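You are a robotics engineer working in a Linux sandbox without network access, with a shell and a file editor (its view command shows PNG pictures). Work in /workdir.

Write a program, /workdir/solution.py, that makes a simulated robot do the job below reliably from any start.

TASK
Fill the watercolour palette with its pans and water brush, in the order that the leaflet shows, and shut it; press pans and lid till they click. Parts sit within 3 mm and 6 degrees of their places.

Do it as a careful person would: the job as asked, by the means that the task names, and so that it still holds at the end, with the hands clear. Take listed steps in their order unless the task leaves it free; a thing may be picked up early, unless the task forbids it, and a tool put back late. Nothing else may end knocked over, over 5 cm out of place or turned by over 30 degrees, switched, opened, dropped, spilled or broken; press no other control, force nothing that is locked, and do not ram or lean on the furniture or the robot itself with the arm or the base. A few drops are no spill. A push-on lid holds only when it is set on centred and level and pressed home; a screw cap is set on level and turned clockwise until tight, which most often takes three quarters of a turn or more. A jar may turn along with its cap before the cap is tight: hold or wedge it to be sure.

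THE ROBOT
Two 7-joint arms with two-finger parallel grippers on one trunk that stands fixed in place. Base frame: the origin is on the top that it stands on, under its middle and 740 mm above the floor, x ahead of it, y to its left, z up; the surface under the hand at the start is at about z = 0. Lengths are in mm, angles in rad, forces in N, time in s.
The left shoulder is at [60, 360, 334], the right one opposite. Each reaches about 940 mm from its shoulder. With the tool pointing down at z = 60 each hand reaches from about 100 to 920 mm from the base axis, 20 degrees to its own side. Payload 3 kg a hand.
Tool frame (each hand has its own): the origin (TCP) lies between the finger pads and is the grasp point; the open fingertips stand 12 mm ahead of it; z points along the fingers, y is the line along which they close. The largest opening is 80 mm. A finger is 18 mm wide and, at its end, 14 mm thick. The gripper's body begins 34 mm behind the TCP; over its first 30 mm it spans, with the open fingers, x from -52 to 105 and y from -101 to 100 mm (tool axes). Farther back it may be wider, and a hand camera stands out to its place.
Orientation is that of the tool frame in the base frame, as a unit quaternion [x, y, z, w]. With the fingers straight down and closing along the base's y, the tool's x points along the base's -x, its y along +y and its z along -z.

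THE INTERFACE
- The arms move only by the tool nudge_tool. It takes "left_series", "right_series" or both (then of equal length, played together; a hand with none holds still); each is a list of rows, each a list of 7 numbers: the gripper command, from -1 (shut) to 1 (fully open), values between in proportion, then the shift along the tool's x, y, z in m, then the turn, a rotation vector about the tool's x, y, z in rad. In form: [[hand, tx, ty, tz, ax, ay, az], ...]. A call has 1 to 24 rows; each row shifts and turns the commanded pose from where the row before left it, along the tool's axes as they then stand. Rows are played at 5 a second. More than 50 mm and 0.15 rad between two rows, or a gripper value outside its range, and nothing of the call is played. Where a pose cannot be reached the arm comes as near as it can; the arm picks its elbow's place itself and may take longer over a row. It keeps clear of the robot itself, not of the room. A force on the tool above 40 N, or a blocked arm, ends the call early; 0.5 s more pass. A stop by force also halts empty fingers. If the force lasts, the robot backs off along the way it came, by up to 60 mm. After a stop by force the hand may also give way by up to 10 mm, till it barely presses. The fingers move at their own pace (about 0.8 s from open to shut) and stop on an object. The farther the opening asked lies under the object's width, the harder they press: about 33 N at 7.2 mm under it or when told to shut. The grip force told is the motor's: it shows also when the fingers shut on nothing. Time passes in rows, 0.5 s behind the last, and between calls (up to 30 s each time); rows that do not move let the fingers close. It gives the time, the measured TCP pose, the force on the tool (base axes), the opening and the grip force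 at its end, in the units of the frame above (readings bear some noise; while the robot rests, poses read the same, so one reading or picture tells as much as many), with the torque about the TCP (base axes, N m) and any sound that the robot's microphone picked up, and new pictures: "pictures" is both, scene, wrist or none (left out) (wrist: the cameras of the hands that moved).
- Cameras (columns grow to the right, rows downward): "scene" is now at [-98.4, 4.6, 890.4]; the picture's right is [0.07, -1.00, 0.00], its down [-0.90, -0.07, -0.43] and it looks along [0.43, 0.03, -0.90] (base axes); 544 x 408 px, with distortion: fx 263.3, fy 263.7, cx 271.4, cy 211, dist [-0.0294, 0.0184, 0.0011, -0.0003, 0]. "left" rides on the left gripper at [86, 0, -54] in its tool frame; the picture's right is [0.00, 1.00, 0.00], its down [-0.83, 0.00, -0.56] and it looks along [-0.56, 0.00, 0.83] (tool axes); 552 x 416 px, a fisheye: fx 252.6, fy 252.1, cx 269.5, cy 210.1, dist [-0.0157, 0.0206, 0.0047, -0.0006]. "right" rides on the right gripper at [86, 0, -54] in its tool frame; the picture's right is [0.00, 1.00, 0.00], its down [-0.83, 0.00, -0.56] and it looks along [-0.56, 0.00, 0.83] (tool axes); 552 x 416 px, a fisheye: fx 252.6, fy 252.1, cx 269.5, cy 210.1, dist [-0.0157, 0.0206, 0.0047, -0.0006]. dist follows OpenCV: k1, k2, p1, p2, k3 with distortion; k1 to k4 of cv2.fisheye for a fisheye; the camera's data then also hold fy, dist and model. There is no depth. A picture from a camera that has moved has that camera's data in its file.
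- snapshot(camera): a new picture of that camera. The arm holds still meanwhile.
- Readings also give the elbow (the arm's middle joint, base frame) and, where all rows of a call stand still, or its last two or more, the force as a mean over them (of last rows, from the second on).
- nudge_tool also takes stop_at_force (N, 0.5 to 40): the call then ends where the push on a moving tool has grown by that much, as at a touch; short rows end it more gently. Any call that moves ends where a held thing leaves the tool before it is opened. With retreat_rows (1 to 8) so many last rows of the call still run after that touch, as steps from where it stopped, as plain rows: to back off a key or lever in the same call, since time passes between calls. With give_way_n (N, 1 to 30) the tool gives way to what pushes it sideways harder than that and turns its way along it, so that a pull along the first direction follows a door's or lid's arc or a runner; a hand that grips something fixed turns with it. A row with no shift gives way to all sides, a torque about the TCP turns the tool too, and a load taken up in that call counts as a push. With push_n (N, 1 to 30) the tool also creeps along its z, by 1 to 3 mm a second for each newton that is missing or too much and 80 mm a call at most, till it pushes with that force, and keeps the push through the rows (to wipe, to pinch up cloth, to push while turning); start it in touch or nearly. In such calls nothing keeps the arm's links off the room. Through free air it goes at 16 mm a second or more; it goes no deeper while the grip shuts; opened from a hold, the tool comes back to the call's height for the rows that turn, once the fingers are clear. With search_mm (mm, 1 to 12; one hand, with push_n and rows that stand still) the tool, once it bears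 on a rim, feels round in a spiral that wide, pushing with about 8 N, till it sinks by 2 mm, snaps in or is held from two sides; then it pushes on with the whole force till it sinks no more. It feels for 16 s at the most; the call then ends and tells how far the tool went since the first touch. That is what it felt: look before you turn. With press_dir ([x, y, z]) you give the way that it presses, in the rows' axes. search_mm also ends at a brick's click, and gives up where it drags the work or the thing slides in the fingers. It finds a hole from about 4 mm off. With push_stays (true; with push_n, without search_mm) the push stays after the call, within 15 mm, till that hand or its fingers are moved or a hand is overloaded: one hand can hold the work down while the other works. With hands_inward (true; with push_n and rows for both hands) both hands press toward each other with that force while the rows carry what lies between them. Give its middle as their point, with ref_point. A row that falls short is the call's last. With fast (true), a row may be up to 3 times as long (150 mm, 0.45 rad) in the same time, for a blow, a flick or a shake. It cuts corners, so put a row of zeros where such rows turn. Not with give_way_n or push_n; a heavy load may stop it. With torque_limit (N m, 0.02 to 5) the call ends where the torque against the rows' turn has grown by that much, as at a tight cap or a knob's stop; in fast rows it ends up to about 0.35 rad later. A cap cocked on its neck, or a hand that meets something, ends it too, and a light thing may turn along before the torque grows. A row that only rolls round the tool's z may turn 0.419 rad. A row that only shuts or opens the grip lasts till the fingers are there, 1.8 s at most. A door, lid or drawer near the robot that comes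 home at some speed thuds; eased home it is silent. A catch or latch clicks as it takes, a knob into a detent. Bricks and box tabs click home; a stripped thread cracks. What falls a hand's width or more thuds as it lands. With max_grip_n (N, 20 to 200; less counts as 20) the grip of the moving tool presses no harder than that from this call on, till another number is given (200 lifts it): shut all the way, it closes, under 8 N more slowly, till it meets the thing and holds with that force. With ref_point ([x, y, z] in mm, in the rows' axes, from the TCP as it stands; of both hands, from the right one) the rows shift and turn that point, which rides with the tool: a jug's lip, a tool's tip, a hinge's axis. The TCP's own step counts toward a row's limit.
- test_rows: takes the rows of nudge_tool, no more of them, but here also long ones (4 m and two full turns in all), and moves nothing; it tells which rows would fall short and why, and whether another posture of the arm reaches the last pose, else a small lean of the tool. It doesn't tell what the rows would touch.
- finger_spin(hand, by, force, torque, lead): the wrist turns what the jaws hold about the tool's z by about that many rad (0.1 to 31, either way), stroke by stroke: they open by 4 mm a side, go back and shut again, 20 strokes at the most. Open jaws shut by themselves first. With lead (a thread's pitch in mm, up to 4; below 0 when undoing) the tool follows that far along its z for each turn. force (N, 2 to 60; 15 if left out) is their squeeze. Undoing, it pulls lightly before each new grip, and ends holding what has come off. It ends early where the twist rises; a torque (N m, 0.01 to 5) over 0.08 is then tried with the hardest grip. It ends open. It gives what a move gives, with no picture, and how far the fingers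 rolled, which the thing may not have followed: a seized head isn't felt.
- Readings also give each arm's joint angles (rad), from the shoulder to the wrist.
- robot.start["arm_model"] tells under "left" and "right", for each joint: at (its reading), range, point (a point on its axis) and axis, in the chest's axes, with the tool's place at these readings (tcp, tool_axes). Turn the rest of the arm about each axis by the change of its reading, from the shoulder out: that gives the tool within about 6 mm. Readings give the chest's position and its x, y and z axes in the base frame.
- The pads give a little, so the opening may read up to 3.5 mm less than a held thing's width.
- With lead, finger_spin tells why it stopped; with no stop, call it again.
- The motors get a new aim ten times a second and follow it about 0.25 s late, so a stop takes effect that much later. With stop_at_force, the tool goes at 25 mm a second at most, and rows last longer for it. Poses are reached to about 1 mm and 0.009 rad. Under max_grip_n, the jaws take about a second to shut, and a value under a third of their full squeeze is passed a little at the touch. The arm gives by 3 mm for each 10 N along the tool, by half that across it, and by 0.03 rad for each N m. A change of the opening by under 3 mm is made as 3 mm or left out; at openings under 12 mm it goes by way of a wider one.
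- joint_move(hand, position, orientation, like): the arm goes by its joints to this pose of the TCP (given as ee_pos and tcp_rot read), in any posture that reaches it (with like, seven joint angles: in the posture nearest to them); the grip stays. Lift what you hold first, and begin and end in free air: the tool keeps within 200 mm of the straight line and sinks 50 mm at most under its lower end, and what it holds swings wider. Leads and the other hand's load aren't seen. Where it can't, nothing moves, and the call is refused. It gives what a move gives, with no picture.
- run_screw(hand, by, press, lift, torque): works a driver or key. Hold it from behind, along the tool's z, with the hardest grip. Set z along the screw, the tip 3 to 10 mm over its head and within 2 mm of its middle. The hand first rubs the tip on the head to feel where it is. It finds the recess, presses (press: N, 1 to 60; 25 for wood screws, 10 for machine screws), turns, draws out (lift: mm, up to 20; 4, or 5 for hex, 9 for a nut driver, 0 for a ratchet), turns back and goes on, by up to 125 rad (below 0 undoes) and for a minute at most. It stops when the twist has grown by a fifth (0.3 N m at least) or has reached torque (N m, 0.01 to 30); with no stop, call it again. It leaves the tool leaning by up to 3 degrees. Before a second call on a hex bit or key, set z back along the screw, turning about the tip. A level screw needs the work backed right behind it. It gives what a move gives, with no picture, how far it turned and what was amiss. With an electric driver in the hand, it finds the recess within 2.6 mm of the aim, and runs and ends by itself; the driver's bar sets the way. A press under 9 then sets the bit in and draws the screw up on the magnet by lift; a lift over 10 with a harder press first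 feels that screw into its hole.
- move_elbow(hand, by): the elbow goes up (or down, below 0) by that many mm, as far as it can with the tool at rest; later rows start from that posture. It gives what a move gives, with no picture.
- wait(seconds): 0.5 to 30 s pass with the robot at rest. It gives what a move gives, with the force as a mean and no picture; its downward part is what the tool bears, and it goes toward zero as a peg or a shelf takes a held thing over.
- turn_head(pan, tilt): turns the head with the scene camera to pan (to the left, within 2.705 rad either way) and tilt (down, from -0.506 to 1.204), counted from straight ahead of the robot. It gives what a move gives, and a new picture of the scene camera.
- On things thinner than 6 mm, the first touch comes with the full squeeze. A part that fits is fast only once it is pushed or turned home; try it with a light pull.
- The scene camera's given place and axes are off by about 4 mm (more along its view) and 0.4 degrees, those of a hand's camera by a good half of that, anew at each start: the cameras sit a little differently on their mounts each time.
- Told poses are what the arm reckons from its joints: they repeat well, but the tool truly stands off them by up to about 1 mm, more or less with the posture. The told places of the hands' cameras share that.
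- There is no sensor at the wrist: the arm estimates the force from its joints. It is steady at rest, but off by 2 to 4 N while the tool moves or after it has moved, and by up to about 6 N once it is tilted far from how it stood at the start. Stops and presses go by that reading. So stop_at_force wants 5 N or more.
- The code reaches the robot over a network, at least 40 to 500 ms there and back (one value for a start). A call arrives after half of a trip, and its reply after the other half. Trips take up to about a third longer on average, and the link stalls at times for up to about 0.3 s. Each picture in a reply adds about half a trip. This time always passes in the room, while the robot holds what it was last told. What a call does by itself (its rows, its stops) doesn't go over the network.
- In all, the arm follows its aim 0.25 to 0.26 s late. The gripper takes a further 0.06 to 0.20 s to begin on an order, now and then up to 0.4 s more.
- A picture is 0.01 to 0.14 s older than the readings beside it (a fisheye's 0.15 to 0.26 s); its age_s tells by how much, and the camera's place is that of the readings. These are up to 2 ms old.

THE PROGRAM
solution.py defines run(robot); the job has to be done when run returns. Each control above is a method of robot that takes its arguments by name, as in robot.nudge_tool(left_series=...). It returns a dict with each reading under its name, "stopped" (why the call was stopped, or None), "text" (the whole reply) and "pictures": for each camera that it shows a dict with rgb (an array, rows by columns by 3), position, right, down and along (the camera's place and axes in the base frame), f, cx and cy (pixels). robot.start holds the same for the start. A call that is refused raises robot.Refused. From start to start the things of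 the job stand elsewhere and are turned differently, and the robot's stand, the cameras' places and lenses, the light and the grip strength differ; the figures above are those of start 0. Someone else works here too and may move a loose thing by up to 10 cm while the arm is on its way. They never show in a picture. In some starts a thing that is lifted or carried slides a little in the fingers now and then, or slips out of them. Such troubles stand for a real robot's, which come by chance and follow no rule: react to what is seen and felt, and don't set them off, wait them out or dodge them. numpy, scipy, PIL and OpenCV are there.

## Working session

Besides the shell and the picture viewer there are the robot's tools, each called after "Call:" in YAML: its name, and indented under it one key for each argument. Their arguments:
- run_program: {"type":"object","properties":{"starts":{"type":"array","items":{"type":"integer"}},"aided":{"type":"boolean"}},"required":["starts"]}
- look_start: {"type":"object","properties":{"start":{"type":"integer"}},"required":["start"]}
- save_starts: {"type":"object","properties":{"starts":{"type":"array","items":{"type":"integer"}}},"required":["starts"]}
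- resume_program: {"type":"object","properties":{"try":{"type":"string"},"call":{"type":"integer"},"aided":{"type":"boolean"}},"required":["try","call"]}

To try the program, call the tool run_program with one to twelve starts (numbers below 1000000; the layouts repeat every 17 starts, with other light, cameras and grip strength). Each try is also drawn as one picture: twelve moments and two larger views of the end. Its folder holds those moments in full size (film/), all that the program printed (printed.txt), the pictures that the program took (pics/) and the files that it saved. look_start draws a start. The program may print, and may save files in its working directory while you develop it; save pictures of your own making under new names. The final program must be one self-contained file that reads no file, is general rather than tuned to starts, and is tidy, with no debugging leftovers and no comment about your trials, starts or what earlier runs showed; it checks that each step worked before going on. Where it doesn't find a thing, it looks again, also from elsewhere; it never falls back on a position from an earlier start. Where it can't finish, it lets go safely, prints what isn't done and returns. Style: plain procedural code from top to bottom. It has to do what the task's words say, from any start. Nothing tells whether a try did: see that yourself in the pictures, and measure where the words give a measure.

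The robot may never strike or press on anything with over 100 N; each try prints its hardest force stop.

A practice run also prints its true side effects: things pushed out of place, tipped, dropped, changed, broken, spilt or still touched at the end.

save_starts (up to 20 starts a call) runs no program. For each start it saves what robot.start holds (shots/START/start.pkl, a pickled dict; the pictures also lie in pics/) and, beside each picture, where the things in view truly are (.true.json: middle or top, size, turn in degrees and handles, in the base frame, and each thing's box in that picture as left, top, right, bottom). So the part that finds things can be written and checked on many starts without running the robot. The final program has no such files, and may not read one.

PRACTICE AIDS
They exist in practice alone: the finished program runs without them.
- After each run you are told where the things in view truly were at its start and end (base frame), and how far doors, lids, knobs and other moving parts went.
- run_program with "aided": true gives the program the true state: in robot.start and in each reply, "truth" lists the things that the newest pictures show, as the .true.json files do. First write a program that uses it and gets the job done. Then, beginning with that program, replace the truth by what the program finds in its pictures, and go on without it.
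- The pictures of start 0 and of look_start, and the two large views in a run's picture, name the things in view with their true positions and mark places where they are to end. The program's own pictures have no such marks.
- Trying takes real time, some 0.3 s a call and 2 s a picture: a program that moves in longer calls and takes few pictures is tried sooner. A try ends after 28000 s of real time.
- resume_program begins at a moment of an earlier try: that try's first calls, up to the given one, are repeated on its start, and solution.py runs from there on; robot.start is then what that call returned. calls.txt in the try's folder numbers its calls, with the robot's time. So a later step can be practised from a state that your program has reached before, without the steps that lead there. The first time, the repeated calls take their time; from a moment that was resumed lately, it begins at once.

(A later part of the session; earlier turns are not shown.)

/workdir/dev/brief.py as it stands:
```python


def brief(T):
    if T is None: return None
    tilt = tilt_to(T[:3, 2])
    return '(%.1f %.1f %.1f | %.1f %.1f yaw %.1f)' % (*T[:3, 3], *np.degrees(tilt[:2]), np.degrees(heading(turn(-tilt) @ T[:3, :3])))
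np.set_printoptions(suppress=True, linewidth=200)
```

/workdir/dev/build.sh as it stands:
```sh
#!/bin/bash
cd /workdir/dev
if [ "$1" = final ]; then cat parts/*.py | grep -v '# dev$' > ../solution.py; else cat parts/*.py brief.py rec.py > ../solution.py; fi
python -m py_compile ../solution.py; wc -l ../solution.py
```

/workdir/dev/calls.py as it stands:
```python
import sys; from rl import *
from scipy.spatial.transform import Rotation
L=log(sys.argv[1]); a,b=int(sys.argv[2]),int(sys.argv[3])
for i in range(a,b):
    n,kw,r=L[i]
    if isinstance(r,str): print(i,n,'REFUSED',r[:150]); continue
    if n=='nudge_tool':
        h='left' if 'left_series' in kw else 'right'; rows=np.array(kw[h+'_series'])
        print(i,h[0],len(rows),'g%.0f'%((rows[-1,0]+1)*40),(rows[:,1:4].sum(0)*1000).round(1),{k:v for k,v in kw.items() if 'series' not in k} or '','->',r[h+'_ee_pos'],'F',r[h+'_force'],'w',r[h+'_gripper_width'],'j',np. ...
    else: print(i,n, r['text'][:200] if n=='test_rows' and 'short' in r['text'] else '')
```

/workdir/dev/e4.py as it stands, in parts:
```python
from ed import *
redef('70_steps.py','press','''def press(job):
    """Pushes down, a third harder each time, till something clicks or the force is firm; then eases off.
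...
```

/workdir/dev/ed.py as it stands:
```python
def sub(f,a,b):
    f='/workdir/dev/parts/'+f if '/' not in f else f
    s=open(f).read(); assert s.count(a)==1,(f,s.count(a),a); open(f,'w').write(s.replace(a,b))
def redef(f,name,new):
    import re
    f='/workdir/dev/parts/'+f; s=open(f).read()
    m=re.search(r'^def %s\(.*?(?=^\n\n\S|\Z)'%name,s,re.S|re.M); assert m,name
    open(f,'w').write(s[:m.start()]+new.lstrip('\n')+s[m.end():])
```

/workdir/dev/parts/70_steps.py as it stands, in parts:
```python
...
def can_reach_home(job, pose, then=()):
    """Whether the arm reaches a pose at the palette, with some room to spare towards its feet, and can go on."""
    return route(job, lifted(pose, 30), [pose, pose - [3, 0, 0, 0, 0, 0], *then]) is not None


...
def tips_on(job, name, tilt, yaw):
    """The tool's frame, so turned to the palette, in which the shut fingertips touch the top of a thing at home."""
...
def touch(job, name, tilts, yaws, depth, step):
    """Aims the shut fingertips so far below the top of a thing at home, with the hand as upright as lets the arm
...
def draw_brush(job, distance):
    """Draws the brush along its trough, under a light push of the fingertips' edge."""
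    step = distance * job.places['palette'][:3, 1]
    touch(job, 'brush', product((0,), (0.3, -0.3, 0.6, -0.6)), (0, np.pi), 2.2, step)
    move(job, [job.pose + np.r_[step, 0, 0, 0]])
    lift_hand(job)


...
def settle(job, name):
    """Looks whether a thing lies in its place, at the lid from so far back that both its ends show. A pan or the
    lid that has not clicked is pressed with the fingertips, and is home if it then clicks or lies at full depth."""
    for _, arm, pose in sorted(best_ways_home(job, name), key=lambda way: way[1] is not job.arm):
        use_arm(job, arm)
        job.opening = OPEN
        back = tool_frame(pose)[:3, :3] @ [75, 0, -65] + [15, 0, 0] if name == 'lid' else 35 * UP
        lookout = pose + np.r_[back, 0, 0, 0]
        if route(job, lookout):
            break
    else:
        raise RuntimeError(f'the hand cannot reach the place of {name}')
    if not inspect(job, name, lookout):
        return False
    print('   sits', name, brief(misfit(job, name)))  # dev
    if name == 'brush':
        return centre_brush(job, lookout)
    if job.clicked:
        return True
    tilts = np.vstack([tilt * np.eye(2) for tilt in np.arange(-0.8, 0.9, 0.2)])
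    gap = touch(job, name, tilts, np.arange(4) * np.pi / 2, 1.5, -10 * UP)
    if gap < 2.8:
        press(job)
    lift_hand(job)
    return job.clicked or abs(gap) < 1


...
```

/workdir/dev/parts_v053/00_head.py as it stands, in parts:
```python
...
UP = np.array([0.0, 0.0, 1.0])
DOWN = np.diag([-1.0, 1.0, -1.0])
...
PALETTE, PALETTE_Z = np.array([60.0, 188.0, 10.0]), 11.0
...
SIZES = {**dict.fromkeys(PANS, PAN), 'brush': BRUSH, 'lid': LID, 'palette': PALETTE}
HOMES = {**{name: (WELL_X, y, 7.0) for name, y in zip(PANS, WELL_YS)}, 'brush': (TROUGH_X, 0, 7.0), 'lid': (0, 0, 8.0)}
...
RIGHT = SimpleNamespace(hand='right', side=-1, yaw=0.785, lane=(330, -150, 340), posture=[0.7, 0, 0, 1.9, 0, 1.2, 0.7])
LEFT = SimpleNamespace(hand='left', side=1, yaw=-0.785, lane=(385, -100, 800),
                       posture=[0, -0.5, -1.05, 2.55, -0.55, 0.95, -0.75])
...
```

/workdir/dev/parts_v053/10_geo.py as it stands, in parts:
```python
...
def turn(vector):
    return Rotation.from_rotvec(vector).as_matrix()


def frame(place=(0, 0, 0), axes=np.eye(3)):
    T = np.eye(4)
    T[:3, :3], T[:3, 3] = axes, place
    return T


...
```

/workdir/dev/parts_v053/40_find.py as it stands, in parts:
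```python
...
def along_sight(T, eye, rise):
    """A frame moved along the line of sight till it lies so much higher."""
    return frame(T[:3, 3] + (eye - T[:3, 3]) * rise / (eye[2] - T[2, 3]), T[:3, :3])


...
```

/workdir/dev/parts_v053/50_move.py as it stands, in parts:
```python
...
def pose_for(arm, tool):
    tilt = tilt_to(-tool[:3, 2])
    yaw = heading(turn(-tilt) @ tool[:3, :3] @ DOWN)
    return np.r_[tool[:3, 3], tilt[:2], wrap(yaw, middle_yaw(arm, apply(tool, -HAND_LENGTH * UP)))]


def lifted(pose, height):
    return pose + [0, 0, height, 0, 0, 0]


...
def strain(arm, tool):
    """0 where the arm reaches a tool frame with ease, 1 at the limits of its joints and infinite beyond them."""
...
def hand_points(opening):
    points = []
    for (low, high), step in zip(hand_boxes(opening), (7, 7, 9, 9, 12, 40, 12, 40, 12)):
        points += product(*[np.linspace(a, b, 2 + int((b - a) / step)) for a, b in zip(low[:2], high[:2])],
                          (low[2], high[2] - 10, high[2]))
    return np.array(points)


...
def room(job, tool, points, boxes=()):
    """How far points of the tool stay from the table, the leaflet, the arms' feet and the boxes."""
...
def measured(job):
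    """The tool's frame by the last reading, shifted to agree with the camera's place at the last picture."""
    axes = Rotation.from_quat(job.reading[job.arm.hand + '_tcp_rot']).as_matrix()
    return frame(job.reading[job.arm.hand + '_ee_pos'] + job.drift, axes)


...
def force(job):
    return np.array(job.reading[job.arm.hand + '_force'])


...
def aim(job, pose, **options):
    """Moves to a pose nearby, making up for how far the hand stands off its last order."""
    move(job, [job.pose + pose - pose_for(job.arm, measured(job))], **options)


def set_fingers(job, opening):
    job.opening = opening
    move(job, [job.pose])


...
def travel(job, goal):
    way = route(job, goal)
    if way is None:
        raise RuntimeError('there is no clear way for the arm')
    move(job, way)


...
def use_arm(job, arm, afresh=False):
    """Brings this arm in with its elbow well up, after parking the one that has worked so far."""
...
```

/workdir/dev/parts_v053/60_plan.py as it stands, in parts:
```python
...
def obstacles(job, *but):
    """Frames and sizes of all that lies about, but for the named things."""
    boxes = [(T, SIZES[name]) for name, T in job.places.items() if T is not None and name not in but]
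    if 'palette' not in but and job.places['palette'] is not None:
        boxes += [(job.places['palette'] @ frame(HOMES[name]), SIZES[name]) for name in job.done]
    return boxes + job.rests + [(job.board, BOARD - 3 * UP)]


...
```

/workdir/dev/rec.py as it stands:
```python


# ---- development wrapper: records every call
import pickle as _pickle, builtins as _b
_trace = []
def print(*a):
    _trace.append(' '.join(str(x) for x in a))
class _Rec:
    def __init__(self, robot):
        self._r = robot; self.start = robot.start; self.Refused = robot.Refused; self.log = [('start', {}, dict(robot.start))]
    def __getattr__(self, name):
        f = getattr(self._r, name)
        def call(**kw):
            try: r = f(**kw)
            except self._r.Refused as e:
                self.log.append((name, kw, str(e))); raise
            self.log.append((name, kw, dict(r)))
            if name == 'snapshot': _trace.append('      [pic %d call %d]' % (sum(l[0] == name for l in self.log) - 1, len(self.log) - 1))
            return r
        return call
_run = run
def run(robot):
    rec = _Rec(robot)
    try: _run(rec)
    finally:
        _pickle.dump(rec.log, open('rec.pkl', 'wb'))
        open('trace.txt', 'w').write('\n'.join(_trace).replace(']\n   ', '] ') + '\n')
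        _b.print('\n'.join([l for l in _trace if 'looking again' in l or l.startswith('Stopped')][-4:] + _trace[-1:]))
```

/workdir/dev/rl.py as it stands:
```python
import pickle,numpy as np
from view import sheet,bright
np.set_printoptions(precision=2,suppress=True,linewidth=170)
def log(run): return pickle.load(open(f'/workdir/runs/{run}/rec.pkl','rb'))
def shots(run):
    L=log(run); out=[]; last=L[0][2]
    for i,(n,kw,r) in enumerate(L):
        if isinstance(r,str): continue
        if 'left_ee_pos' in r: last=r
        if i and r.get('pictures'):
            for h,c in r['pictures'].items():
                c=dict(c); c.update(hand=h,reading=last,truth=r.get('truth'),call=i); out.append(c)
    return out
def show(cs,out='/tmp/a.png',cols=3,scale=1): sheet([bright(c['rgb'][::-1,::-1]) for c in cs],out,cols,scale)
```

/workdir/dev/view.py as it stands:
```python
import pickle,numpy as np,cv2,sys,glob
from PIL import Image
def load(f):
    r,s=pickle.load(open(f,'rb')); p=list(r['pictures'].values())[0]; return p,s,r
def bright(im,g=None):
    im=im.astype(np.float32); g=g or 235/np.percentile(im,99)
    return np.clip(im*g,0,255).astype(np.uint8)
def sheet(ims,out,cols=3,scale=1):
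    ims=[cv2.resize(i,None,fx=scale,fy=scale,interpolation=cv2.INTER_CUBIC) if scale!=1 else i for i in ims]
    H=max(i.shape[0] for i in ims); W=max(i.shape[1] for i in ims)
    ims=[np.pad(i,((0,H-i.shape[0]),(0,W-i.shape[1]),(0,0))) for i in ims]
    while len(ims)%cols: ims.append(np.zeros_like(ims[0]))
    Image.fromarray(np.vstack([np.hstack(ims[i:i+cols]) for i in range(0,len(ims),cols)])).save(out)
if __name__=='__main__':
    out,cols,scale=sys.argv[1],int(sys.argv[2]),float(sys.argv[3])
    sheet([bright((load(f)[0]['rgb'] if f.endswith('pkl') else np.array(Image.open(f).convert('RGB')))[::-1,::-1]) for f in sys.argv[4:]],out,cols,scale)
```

```bash
cd /workdir/dev; python calls.py 054_start453 0 682 2>/dev/null | grep -i "force\|left the\|block" | grep -v "{'stop_at_force': [0-9]*} ->.*w [0-9.]* j  *$" | cut -c1-260; echo ----; python calls.py 054_start453 591 606 | cut -c1-260; grep -l "fingertips right \[360.11" ../runs/*/trace.txt; echo; python calls.py 054_start453 645 658 | cut -c1-240
```

```text
131 l 1 g0 [-1.6  0.   1.8]  -> [267.4, 443.1, 31.0] F [2.3, 0.7, 2.2] w 29.0 j  stopped in row 1 (left hand): the force on the tool passed its limit at 41 N (the readings 
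216 l 1 g0 [-0.7  1.8  7.7] {'stop_at_force': 8} -> [338.1, 190.0, 22.5] F [1.2, -0.3, 0.4] w 29.0 j  stopped in row 1 (left hand): the force on the tool changed by as much as was asked; the c 
321 l 24 g0 [-110.1 -382.7   -8.9]  -> [385.8, 367.2, 55.1] F [-0.5, -0.4, -1.2] w 0.0 j  stopped in row 21 (left hand): the held thing left the tool; the commanded pose is now the 
482 r 7 g0 [-84.3  90.2 -21.9]  -> [274.2, 311.0, 58.2] F [0.0, 0.7, 1.0] w 0.0 j  stopped in row 6 (right hand): the held thing left the tool; the commanded pose is now the 
651 r 6 g0 [-40.6  99.1   7.9]  -> [257.7, 417.7, 58.6] F [0.6, -0.2, -0.1] w 34.0 j  stopped in row 6 (right hand): the held thing left the tool; the commanded pose is now the 
----
591 snapshot 
592 move_elbow 
593 test_rows 
594 r 1 g0 [0. 0. 0.]  -> [244.4, 397.5, 77.5] F [1.4, -1.1, 0.5] w 0.0 j   
595 test_rows 
596 r 17 g0 [-60.1 -77.8  16.8]  -> [357.5, 391.9, 73.9] F [-0.7, 0.8, 0.4] w 0.0 j   
597 r 1 g0 [ 7.7 -0.4 14.1]  -> [359.5, 391.7, 58.0] F [0.0, -0.2, 0.1] w 0.0 j   
598 r 1 g0 [ 6.7 -0.2  9.1] {'stop_at_force': 15} -> [358.0, 391.3, 46.1] F [-0.1, 1.1, 0.3] w 0.0 j   
599 r 1 g0 [ 0.   2.4 -0. ]  -> [358.9, 393.7, 45.4] F [-0.6, 0.5, 0.6] w 0.0 j   
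600 r 2 g0 [-10.2  -0.  -15.1]  -> [358.7, 393.7, 64.1] F [0.4, 0.2, 0.0] w 0.0 j   
601 test_rows 
602 r 17 g80 [ 66.2  70.1 -32. ]  -> [244.6, 397.8, 78.0] F [0.8, -1.1, 0.0] w 79.6 j   
603 wait 
604 snapshot 
605 move_elbow 
../runs/053_start435/trace.txt

645 r 1 g80 [-0.9  0.2 25.2] {'stop_at_force': 12} -> [358.6, 379.0, 27.3] F [1.1, 0.3, 0.7] w 79.7 j   
646 r 1 g0 [0. 0. 0.]  -> [358.2, 379.1, 26.6] F [0.7, 0.3, 0.6] w 59.4 j   
647 r 2 g0 [ -4.5   0.1 -33.9]  -> [357.7, 377.8, 59.8] F [0.9, 0.2, -0.4] w 59.4 j   
648 wait 
649 snapshot 
650 test_rows 
651 r 6 g0 [-40.6  99.1   7.9]  -> [257.7, 417.7, 58.6] F [0.6, -0.2, -0.1] w 34.0 j  stopped in row 6 (right hand): the held thing left the tool; the commanded pose is now the 
652 r 1 g43 [ 0. -0.  0.]  -> [257.4, 417.7, 58.8] F [0.4, 0.0, 0.5] w 43.6 j   
653 r 2 g43 [-1.5 -0.  -9.9]  -> [257.6, 417.8, 68.7] F [0.2, -0.3, 0.8] w 43.6 j   
654 test_rows 
655 r 16 g80 [ 109.8 -309.5 -388.4]  -> [430.5, 68.4, 430.6] F [0.2, 0.2, 0.2] w 79.9 j   
656 joint_move 
657 test_rows 
```

```bash
cd /workdir/dev; python calls.py 054_start453 118 136 | cut -c1-200; awk '{print} /DONE pan 2/{exit}' ../runs/054_start453/trace.txt | cut -c1-190 | tail -32; python - <<'E'
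from rl import *
L=log('054_start453')
print(L[131][2]['text'][:700])
E
```

```text
118 snapshot 
119 l 1 g0 [-13.8  -0.8  13. ] {'stop_at_force': 15} -> [267.7, 441.5, 40.9] F [1.4, 0.2, -1.3] w 29.0 j   
120 wait 
121 snapshot 
122 l 1 g0 [-2.4  0.1  1.8] {'stop_at_force': 15} -> [267.8, 441.7, 37.6] F [0.8, 1.2, -1.5] w 29.0 j   
123 l 1 g0 [ 0.3  0.2 -0.6]  -> [267.4, 442.4, 38.6] F [0.3, 1.4, -1.5] w 29.0 j   
124 l 1 g0 [-1.1 -0.1  1.8]  -> [267.9, 441.5, 36.4] F [1.7, 0.1, -2.0] w 29.0 j   
125 l 1 g0 [-3.8  0.4  3.2]  -> [267.2, 442.5, 31.8] F [2.1, -0.3, 0.5] w 29.0 j   
126 l 1 g0 [-0.8  0.   0.8]  -> [267.2, 442.5, 31.6] F [1.5, -0.3, 7.3] w 29.0 j   
127 l 1 g0 [-0.8  0.1  0.8]  -> [267.3, 442.7, 31.5] F [0.7, -0.8, 11.7] w 29.0 j   
128 l 1 g0 [-0.8  0.2  0.9]  -> [267.4, 442.8, 30.9] F [0.9, -1.7, 13.8] w 29.0 j   
129 l 1 g0 [-0.9  0.2  1.1]  -> [267.4, 442.8, 30.9] F [2.0, -0.8, 22.5] w 29.0 j   
130 l 1 g0 [-1.3  0.   1.3]  -> [267.4, 442.8, 30.8] F [2.1, -1.3, 24.7] w 29.0 j   
131 l 1 g0 [-1.6  0.   1.8]  -> [267.4, 443.1, 31.0] F [2.3, 0.7, 2.2] w 29.0 j  stopped in row 1 (left hand): the force on the tool passed its limit at 41 N (the readings 
132 l 1 g38 [0. 0. 0.]  -> [267.3, 443.1, 31.0] F [1.9, 0.4, -1.3] w 38.0 j   SNAP
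133 l 2 g38 [ 27.7   0.  -26.9]  -> [267.3, 442.8, 68.6] F [1.5, 0.4, -1.3] w 38.0 j   
134 test_rows 
135 test_rows 
      [pic 11 call 59] grip pan 1 1.0 40 (-0.0 -0.0 -0.0 | -0.1 0.0 yaw -0.0)
   refit palette 0.73 False (258.7 390.9 11.9 | -0.0 0.1 yaw -0.0)
      [pic 12 call 62] grip pan 1 1.0 40 (-0.0 0.0 -0.0 | -0.1 0.0 yaw -0.0)
   refit palette 0.64 False (258.8 390.8 11.4 | -0.2 -0.0 yaw -0.1)
   sink (0, 0, 0) [-0.019  0.014  3.269  0.003 -0.     0.004] [0.3, -1.9, 7.1]    [pic 13 call 68] grip pan 1 1.0 40 (-0.0 -0.1 0.3 | -0.1 0.0 yaw -0.0)
   refit palette 0.6 False (259.1 390.7 11.6 | -0.2 -0.0 yaw -0.0)
   sink (0, 0, 0) [-0.327 -0.091  3.003 -0.003 -0.001  0.004] [-0.4, -1.2, 13.4]    [pic 14 call 80] refit palette 0.68 False (258.9 391.1 11.7 | -0.2 0.1 yaw -0.1)
   refit pan 1 0.6 False (266.8 466.1 19.1 | -0.0 0.0 yaw 0.3)
   sits pan 1 (0.1 0.2 0.0 | 0.2 -0.1 yaw 0.4)
DONE pan 1 114.0
plan pan 2 left 7.31 [477.88 417.99  20.5    0.01  -0.05   0.34] 45 None
      [pic 15 call 85] refit pan 2 0.8 False (473.2 415.8 9.9 | -10.1 30.4 yaw 108.6)
      [pic 16 call 88] refit pan 2 0.81 False (472.4 415.7 11.2 | -9.7 30.6 yaw 109.5)
   held pan 2 29.0 False (-0.0 2.1 11.3 | 145.7 0.0 yaw -90.0)
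down pan 2 [276.47 529.37  26.25  -0.39   0.    -1.57]    [pic 17 call 99] refit pan 2 0.94 False (276.9 526.8 11.9 | 0.1 0.0 yaw 0.2)
plan pan 2 left 3.09 [276.86 528.82  25.74  -0.78  -0.     1.57] 45 [266.79 443.12  32.33  -0.79   0.     1.57]    [pic 18 call 106] refit pan 2 1.0 False (276.2 527.4 11.9 | -0.0 -0.0 yaw 0
      [pic 19 call 109] refit pan 2 1.0 False (276.3 527.4 12.0 | 0.0 -0.0 yaw 0.2)
   held pan 2 29.0 True (0.0 1.9 12.9 | 135.2 -0.0 yaw 90.0)
      [pic 20 call 114] grip pan 2 1.0 40 (0.0 0.3 -0.0 | -0.0 -0.0 yaw 0.0)
      [pic 21 call 118] grip pan 2 1.0 40 (0.0 0.0 -0.0 | -0.0 -0.0 yaw 0.0)
   refit palette 0.69 False (259.2 391.3 11.8 | -0.0 0.1 yaw 0.0)
      [pic 22 call 121] grip pan 2 1.0 40 (0.0 0.0 -0.0 | -0.0 -0.0 yaw 0.0)
   refit palette 0.72 False (259.1 391.7 11.6 | -0.2 -0.1 yaw 0.0)
   sink (0, 0, 0) [-0.347  0.573  1.084 -0.005  0.    -0.004] [2.1, -0.3, 0.5] press [267.2, 442.5, 31.6] [ 1.5 -0.3  7.3] False
   press [267.3, 442.7, 31.5] [ 0.7 -0.8 11.7] False
   press [267.4, 442.8, 30.9] [ 0.9 -1.7 13.8] False
   press [267.4, 442.8, 30.9] [ 2.  -0.8 22.5] False
   press [267.4, 442.8, 30.8] [ 2.1 -1.3 24.7] False
      [pic 23 call 138] refit palette 0.67 False (259.1 392.0 11.8 | 0.0 0.1 yaw 0.1)
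   refit pan 2 1.0 False (266.5 442.1 19.2 | -0.0 0.0 yaw -0.1)
   sits pan 2 (-0.3 0.2 -0.0 | -0.0 -0.1 yaw -0.1)
DONE pan 2 186.7
t: 180.4
left_ee_pos: [267.4, 443.1, 31.0]
left_tcp_rot: [-0.65, 0.652, -0.275, -0.276]
left_force: [2.3, 0.7, 2.2]
left_torque: [-0.23, 0.22, -0.08]
left_gripper_width: 29.0
left_grasp_force: 42.5
left_joint angles: [0.314, 0.473, -0.899, 2.78, 1.136, 1.148, -0.15]
left_elbow: [261.1, 363.1, 592.2]
right_ee_pos: [429.8, 69.9, 429.9]
right_tcp_rot: [-0.001, 1.0, 0.001, 0.0]
right_force: [0.4, -0.8, 1.2]
right_torque: [0.16, 0.18, -0.02]
right_gripper_width: 79.9
right_grasp_force: 0.0
right_joint angles: [0.527, 0.012, 0.335, 1.801, -0.003, 1.326, 0.862]
right_elbow: [117.0, -294.9, 648.9]
left joints allow a turn about the tool's z of: [3.491, -2.269]
chest position: [-0.1, 0.1, 334.0]
ches
```

```bash
cd /workdir/dev; python - <<'E'
from ed import *
redef('70_steps.py','tips_on','''def tips_on(job, name, y, tilt, yaw):
    """The tool's frame, so turned to the palette, in which the shut fingertips touch the top of a thing at home,
    so far from its middle. None if the hand's body or camera would come as low as they do."""
    top = HOMES[name] + SIZES[name] * UP / 2 + [0, y, 0]
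    seen = job.places['palette'] @ frame(top, turn([*tilt, 0]) @ turn([0, 0, yaw]) @ DOWN)
    points = hand_points(0) @ seen[:3, :3].T
    heights = points[:, 2] - points[:, 2].min()
    if heights[hand_points(0)[:, 2] < -30].min() < 6:
        return None
    tips = points[heights < 0.5].mean(axis=0)
    return frame(-tips) @ along_sight(seen, job.view['eye'], PALETTE_Z + top[2] - seen[2, 3])
''')
redef('70_steps.py','touch','''def touch(job, name, stances, depth, step):
    """Aims the shut fingertips so far below the top of a thing at home, in the most upright of the stances
    (y, tilt, yaw) that lets the arm go on by the step. Tells how far above that top they come to stand."""
    boxes, least, options = obstacles(job, name, 'palette'), 5 if name == 'brush' else 1.6, []
    for arm, (y, tilt, yaw) in product((RIGHT, LEFT), stances):
        tool = tips_on(job, name, y, tilt, yaw)
        if tool is not None and strain(arm, tool) < 0.7 and room(job, tool, hand_points(0), boxes) > least:
            pose = pose_for(arm, tool)
            cost = 20 * (arm is not job.arm) + 10 * np.hypot(*tilt) + abs(pose[5] - job.pose[5]) + abs(y) / 50
            options.append((cost, arm, pose))
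    for _, arm, pose in sorted(options, key=lambda option: option[0]):
        use_arm(job, arm)
        job.opening = 0
        if can_reach_home(job, lifted(pose, -depth), [pose + np.r_[step - depth * UP, 0, 0, 0]]):
            break
    else:
        raise RuntimeError(f'the fingertips cannot reach {name}')
    set_fingers(job, 0)
    travel(job, lifted(pose, 25))
    aim(job, lifted(pose, 9))
    with suppress(RuntimeError):
        aim(job, lifted(pose, -depth), stop_at_force=15)
    print('   fingertips', arm.hand, np.round(pose, 2), measured(job)[2, 3] - pose[2], force(job))  # dev
    return measured(job)[2, 3] - pose[2]
''')
sub('70_steps.py',"""    touch(job, 'brush', product((0,), (0.3, -0.3, 0.6, -0.6)), (0, np.pi), 2.2, step)""",
"""    touch(job, 'brush', product((0, -50, 50), product((0,), (0.3, -0.3, 0.6, -0.6)), (0, np.pi)), 2.2, step)""")
sub('70_steps.py',"""    gap = touch(job, name, tilts, np.arange(4) * np.pi / 2, 1.5, -10 * UP)""",
"""    gap = touch(job, name, product((0,), tilts, np.arange(4) * np.pi / 2), 1.5, -10 * UP)""")
E
cat exp_rest.py bx.sh; grep -n "def tips_on" -B3 -A45 parts/70_steps.py | tail -22
```

```text
def run(robot):
    job = SimpleNamespace(robot=robot, reading=robot.start, arm=RIGHT, opening=OPEN, mounts={}, drift=np.zeros(3),
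                          clicked=False, leaflet=None, board=None, hues=None, rests=[], held=None, done=ORDER[:NDONE],
                          places=dict.fromkeys(['palette', *ORDER[NDONE:]]), tried=[], barred=[], regrips=0)
    job.hues = dict(zip(PANS, np.radians([50, 24, 1, -27, -93, -145, 121]))); job.barrel_first = True
    job.board = level(BOARD_X, BOARD_Y, 3, 0); job.leaflet = leaflet_frame(BOARD_X + 185, 0, 0.4)
    job.rests = [(level(BOARD_X + 96, BOARD_Y, 24, 0) @ frame((0, y, -9.5)), REST) for y in (REST_Y, -REST_Y)]
    take_over(job, RIGHT)
    lift_hand(job, 100)
    try:
        search(job, list(job.places))
        for name in ORDER[NDONE:NEND]:
            bring_home(job, name)
    except RuntimeError as trouble:
        print(f'Stopped: {trouble}')
#!/bin/bash
# usage: bx.sh expfile "extra python line"
cd /workdir/dev; (cat parts/*.py brief.py; echo "$2"; cat $1 rec.py) > ../solution.py; python -m py_compile ../solution.py
344-        use_arm(job, arm)
345-        job.opening = 0
346-        if can_reach_home(job, lifted(pose, -depth), [pose + np.r_[step - depth * UP, 0, 0, 0]]):
347-            break
348-    else:
349-        raise RuntimeError(f'the fingertips cannot reach {name}')
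350-    set_fingers(job, 0)
351-    travel(job, lifted(pose, 25))
352-    aim(job, lifted(pose, 9))
353-    with suppress(RuntimeError):
354-        aim(job, lifted(pose, -depth), stop_at_force=15)
355-    print('   fingertips', arm.hand, np.round(pose, 2), measured(job)[2, 3] - pose[2], force(job))  # dev
356-    return measured(job)[2, 3] - pose[2]
357-
358-
359-def draw_brush(job, distance):
360-    """Draws the brush along its trough, under a light push of the fingertips' edge."""
361-    step = distance * job.places['palette'][:3, 1]
362-    touch(job, 'brush', product((0, -50, 50), product((0,), (0.3, -0.3, 0.6, -0.6)), (0, np.pi)), 2.2, step)
363-    move(job, [job.pose + np.r_[step, 0, 0, 0]])
364-    lift_hand(job)
365-
```

```bash
cd /workdir/dev; ./bx.sh exp_rest.py 'BOARD_X, BOARD_Y, NDONE, NEND = 340, 390, 7, 9'; grep -n "sits brush" -B2 ../runs/053_start435/trace.txt ../runs/054_start452/trace.txt | cut -c1-150; sed -n 590,594p ../runs/054_start453/calls.txt
```

```text
../runs/053_start435/trace.txt-188-      [pic 77 call 489] refit palette 0.65 False (261.2 391.9 11.1 | 0.1 0.4 yaw -0.4)
../runs/053_start435/trace.txt-189-   refit brush 0.75 False (243.7 394.0 18.7 | 0.1 -0.0 yaw -0.6)
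../runs/053_start435/trace.txt:190:   sits brush (-0.6 2.0 0.4 | -0.0 -0.4 yaw -0.2)
--
../runs/054_start452/trace.txt-210-      [pic 84 call 526] refit palette 0.72 False (260.5 390.7 10.6 | -0.0 0.2 yaw 0.1)
../runs/054_start452/trace.txt-211-   refit brush 0.87 False (243.8 388.6 18.0 | 0.1 -0.0 yaw -0.5)
../runs/054_start452/trace.txt:212:   sits brush (0.2 -2.1 0.4 | 0.1 -0.2 yaw -0.6)
590 809.1 s wait
591 809.4 s snapshot
592 810.8 s move_elbow
593 811.0 s test_rows
594 812.8 s nudge_tool
```

Call:
resume_program:
  try: "054_start453"
  call: 592
  aided: true

```text
start 453: the program ran to its end; ended at 1067 s after 186 calls; force stops 1, the hardest at 41 N; side effects: none; picture: runs/055_start453/film.png
truly, at the start (base frame, mm): water brush middle [436.0, 390.0, 24.0], turned -180.0 degrees; watercolour pan middle [219.0, 176.0, 12.0], turned -105.0 degrees; watercolour pan middle [475.0, 416.0, 10.0], turned -161.0 degrees; watercolour pan middle [441.0, 198.0, 12.0], turned -82.0 degrees; watercolour pan middle [363.0, 578.0, 12.0], turned 36.0 degrees; watercolour pan middle [390.0, 268.0, 12.0], turned -101.0 degrees; watercolour pan middle [220.0, 597.0, 12.0], turned 52.0 degrees; watercolour pan middle [307.0, 590.0, 12.0], turned -46.0 degrees; palette lid middle [360.0, 390.0, 16.0], turned -90.0 degrees; pocket palette leaflet middle [619.0, 364.0, 133.0], turned -92.0 degrees; small board middle [340.0, 390.0, 12.0], turned -90.0 degrees; watercolour palette middle [260.0, 390.0, 11.0], turned -90.0 degrees; yellow t-shirt middle [310.0, -48.0, 18.0], its own corners (two of the hem, then the upper outer ends) [[355.0, 16.0, 1.0], [324.0, 77.0, 2.0], [250.0, 6.0, 44.0], [391.0, 22.0, 16.0]], the middle of its top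 edge [319.0, -133.0, 34.0], 29% lying open
truly, at the end (base frame, mm): water brush middle [242.0, 393.0, 18.0], turned -180.0 degrees; watercolour pan middle [265.0, 467.0, 18.0], turned 91.0 degrees; watercolour pan middle [265.0, 442.0, 18.0], turned 90.0 degrees; watercolour pan middle [266.0, 417.0, 18.0], turned 91.0 degrees; watercolour pan middle [266.0, 392.0, 18.0], turned -89.0 degrees; watercolour pan middle [266.0, 367.0, 18.0], turned -89.0 degrees; watercolour pan middle [267.0, 342.0, 18.0], turned -89.0 degrees; watercolour pan middle [267.0, 317.0, 18.0], turned -89.0 degrees; palette lid middle [258.0, 392.0, 19.0], turned -89.0 degrees; watercolour palette middle [258.0, 392.0, 11.0], turned -89.0 degrees; small board middle [340.0, 390.0, 12.0], turned -90.0 degrees; pocket palette leaflet middle [619.0, 364.0, 133.0], turned -92.0 degrees; yellow t-shirt middle [310.0, -48.0, 18.0], its own corners (two of the hem, then the upper outer ends) [[355.0, 16.0, 1.0], [324.0, 77.0, 2.0], [250.0, 6.0, 44.0], [391.0, 22.0, 16.0]], the middle of its top edge [319.0, -133.0, 34.0], 29% lying open
lid: it slipped out of the fingers; looking again
lid: it slipped out of the fingers; looking again
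DONE lid 1066.7
```

```bash
cd /workdir/runs; cut -c1-180 055_start453/trace.txt | grep -v "press\|hook" | head -70
```

```text
      [pic 0 call 7]
mount right [ 0.09098007  2.75932962 -0.10658668] 0 0
      [pic 1 call 11]    [pic 2 call 15] refit palette 0 True (257.7 391.4 10.7 | -0.2 0.0 yaw 0.2)
   refit brush 0 True (240.1 389.1 18.1 | 0.8 -0.0 yaw -0.3)
   refit lid 0 True (356.6 350.2 14.3 | 0.2 -1.6 yaw 1.3)
      [pic 3 call 20] refit palette 0.77 False (259.9 391.1 11.0 | -0.2 0.3 yaw 0.2)
   refit brush 0.81 False (243.0 388.5 18.7 | 0.1 -0.0 yaw -0.1)
   sits brush (0.1 -2.6 0.5 | 0.3 -0.3 yaw -0.3)
   fingertips right [238.13 341.21  38.15  -0.     0.31   3.14] -0.5178793193244218 [ 1.3 -0.6  5. ]    [pic 4 call 33] refit palette 0.78 False (259.7 390.9 11.3 | -0.2 0.3 yaw 0.
   refit brush 0.89 False (242.9 390.7 19.3 | 0.1 -0.0 yaw -0.2)
DONE brush 860.0
plan lid right 4.12 [355.63 378.19  26.43   0.13  -0.02   1.59] 80 [259.71 419.02  31.29   0.13   0.01   1.57]    [pic 5 call 39] refit palette 0.85 False (259.5 391.6 10.7 | 0.0 0
      [pic 6 call 43] refit lid 0.84 False (358.4 350.2 14.3 | -0.0 0.0 yaw 1.1)
      [pic 7 call 46] refit lid 0.67 False (358.4 350.4 14.4 | -0.1 0.0 yaw 1.1)
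   held lid 59.2 True (-0.0 27.9 12.1 | -172.8 -0.0 yaw 90.0)
      [pic 8 call 51] grip lid 0.47 55 (-0.7 0.0 1.9 | -1.0 0.0 yaw -0.7)
lid: it slipped out of the fingers; looking again
      [pic 9 call 62]    [pic 10 call 66] refit palette 0.19 False None
   refit lid 0 True (257.1 391.9 24.0 | 0.2 -0.0 yaw 2.2)
      [pic 11 call 71] refit lid 0.79 False (259.3 390.2 24.4 | -0.2 -0.0 yaw 2.1)
plan lid right 7.51 [258.79 405.25  35.39  -0.    -0.     4.75] 80 None
      [pic 12 call 77] refit lid 0.6 True (259.1 393.2 23.7 | -0.2 0.0 yaw 2.1)
      [pic 13 call 84] refit lid 0.74 False (259.0 390.4 24.2 | -0.2 -0.0 yaw 2.2)
   sits lid (-0.6 -1.2 5.4 | -0.3 -0.2 yaw 1.9)
   fingertips right [259.65 391.14  41.     0.     0.     1.58] 6.6395646042003875 [ 0.5 -3.  13.3]
plan lid right 8.01 [261.43 325.45  35.43  -0.    -0.     1.61] 80 None
      [pic 14 call 97] refit lid 0.66 False (258.1 391.2 24.6 | 0.1 0.0 yaw 1.9)
   refit lid 0.52 False (258.8 392.5 23.5 | 0.5 -0.0 yaw 1.9)
      [pic 15 call 100] refit lid 0.67 False (258.2 391.0 24.4 | -0.0 0.0 yaw 1.9)
   refit lid 0.56 False (258.6 391.5 24.2 | 0.2 0.0 yaw 1.8)
   held lid 59.6 False (0.0 -64.7 10.7 | -180.0 -0.1 yaw 90.1)
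lid: it slipped out of the fingers; looking again
      [pic 16 call 112]    [pic 17 call 116] refit palette 0.18 False None
   refit lid 0 True (256.0 391.5 23.7 | 0.3 -0.0 yaw 2.2)
plan lid right 8.43 [255.4  406.46  34.74   0.    -0.     1.61] 80 None
      [pic 18 call 121] refit lid 0.86 False (258.2 391.6 24.4 | 0.1 -0.0 yaw 2.1)
      [pic 19 call 124] refit lid 0.81 False (258.2 391.6 24.8 | 0.1 0.0 yaw 2.2)
   held lid 59.4 False (0.0 15.0 11.0 | 179.9 -0.0 yaw 90.0)
down lid [359.93 344.99  28.15   0.    -0.     1.58]    [pic 20 call 135] refit lid 0.8 False (360.2 330.6 14.9 | -0.0 0.0 yaw 0.2)
plan lid right 4.17 [360.11 358.59  26.93   0.13   0.     1.57] 80 [259.45 419.54  30.83   0.13   0.     1.58]    [pic 21 call 142] refit palette 0.85 False (259.6 391.4 10.6 | 0.1
      [pic 22 call 146] refit lid 0.91 False (360.3 331.7 14.6 | -0.0 -0.0 yaw 0.2)
      [pic 23 call 149] refit lid 0.69 False (360.3 331.8 14.6 | -0.1 -0.0 yaw 0.2)
   held lid 59.4 True (-0.0 28.2 11.7 | -172.6 0.0 yaw 90.0)
      [pic 24 call 154] grip lid 0.31 37 (-1.0 0.1 2.1 | -1.4 0.1 yaw -1.1)
      [pic 25 call 158] grip lid 0.76 87 (0.9 0.0 -1.3 | 1.3 -0.0 yaw 0.9)
      [pic 26 call 161] grip lid 0.73 84 (0.0 -0.0 0.0 | 0.1 -0.0 yaw 0.0)
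      [pic 27 call 186] refit lid 0.75 False (257.4 390.6 17.7 | 0.0 -0.0 yaw 0.6)
   sits lid (-0.0 0.0 -0.9 | -0.0 -0.2 yaw 0.4)
DONE lid 1066.7
```

```bash
cd /workdir/dev; cp -r parts parts_v055; ./build.sh final; cd ..; grep -nE "# dev|brief|truth|open\(|pickle|BOARD_X" solution.py; awk 'length>120{print FILENAME": "FNR}' solution.py; tail -25 solution.py; md5sum solution.py
```

```text
1585 ../solution.py


# ---------------------------------------------------------------- the job

def run(robot):
    job = SimpleNamespace(robot=robot, reading=robot.start, arm=RIGHT, opening=OPEN, mounts={}, drift=np.zeros(3),
                          clicked=False, leaflet=None, board=None, hues=None, rests=[], held=None, done=[],
                          places=dict.fromkeys(['palette', 'lid', 'brush', *PANS]))
    try:
        take_over(job, RIGHT)
        move(job, [np.r_[350, job.pose[1:]]])
        take_over(job, LEFT)
        search(job, list(job.places))
        if job.places['brush'] is not None:
            job.rests = [(job.places['brush'] @ frame((0, y, -9.5)), REST) for y in (REST_Y, -REST_Y)]
        for name in ORDER:
            bring_home(job, name)
    except (RuntimeError, robot.Refused) as trouble:
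        print(f'Stopped: {trouble}')
    with suppress(RuntimeError, robot.Refused):
        if job.held:
            recover(job)
        lift_hand(job, 2 * TRAVEL_HEIGHT)
    left = [name for name in ORDER if name not in job.done]
    print('Not done: ' + ', '.join(left) if left else 'The palette is filled and shut.')
f8c384797eab5d40972be450e4a82349  solution.py
```

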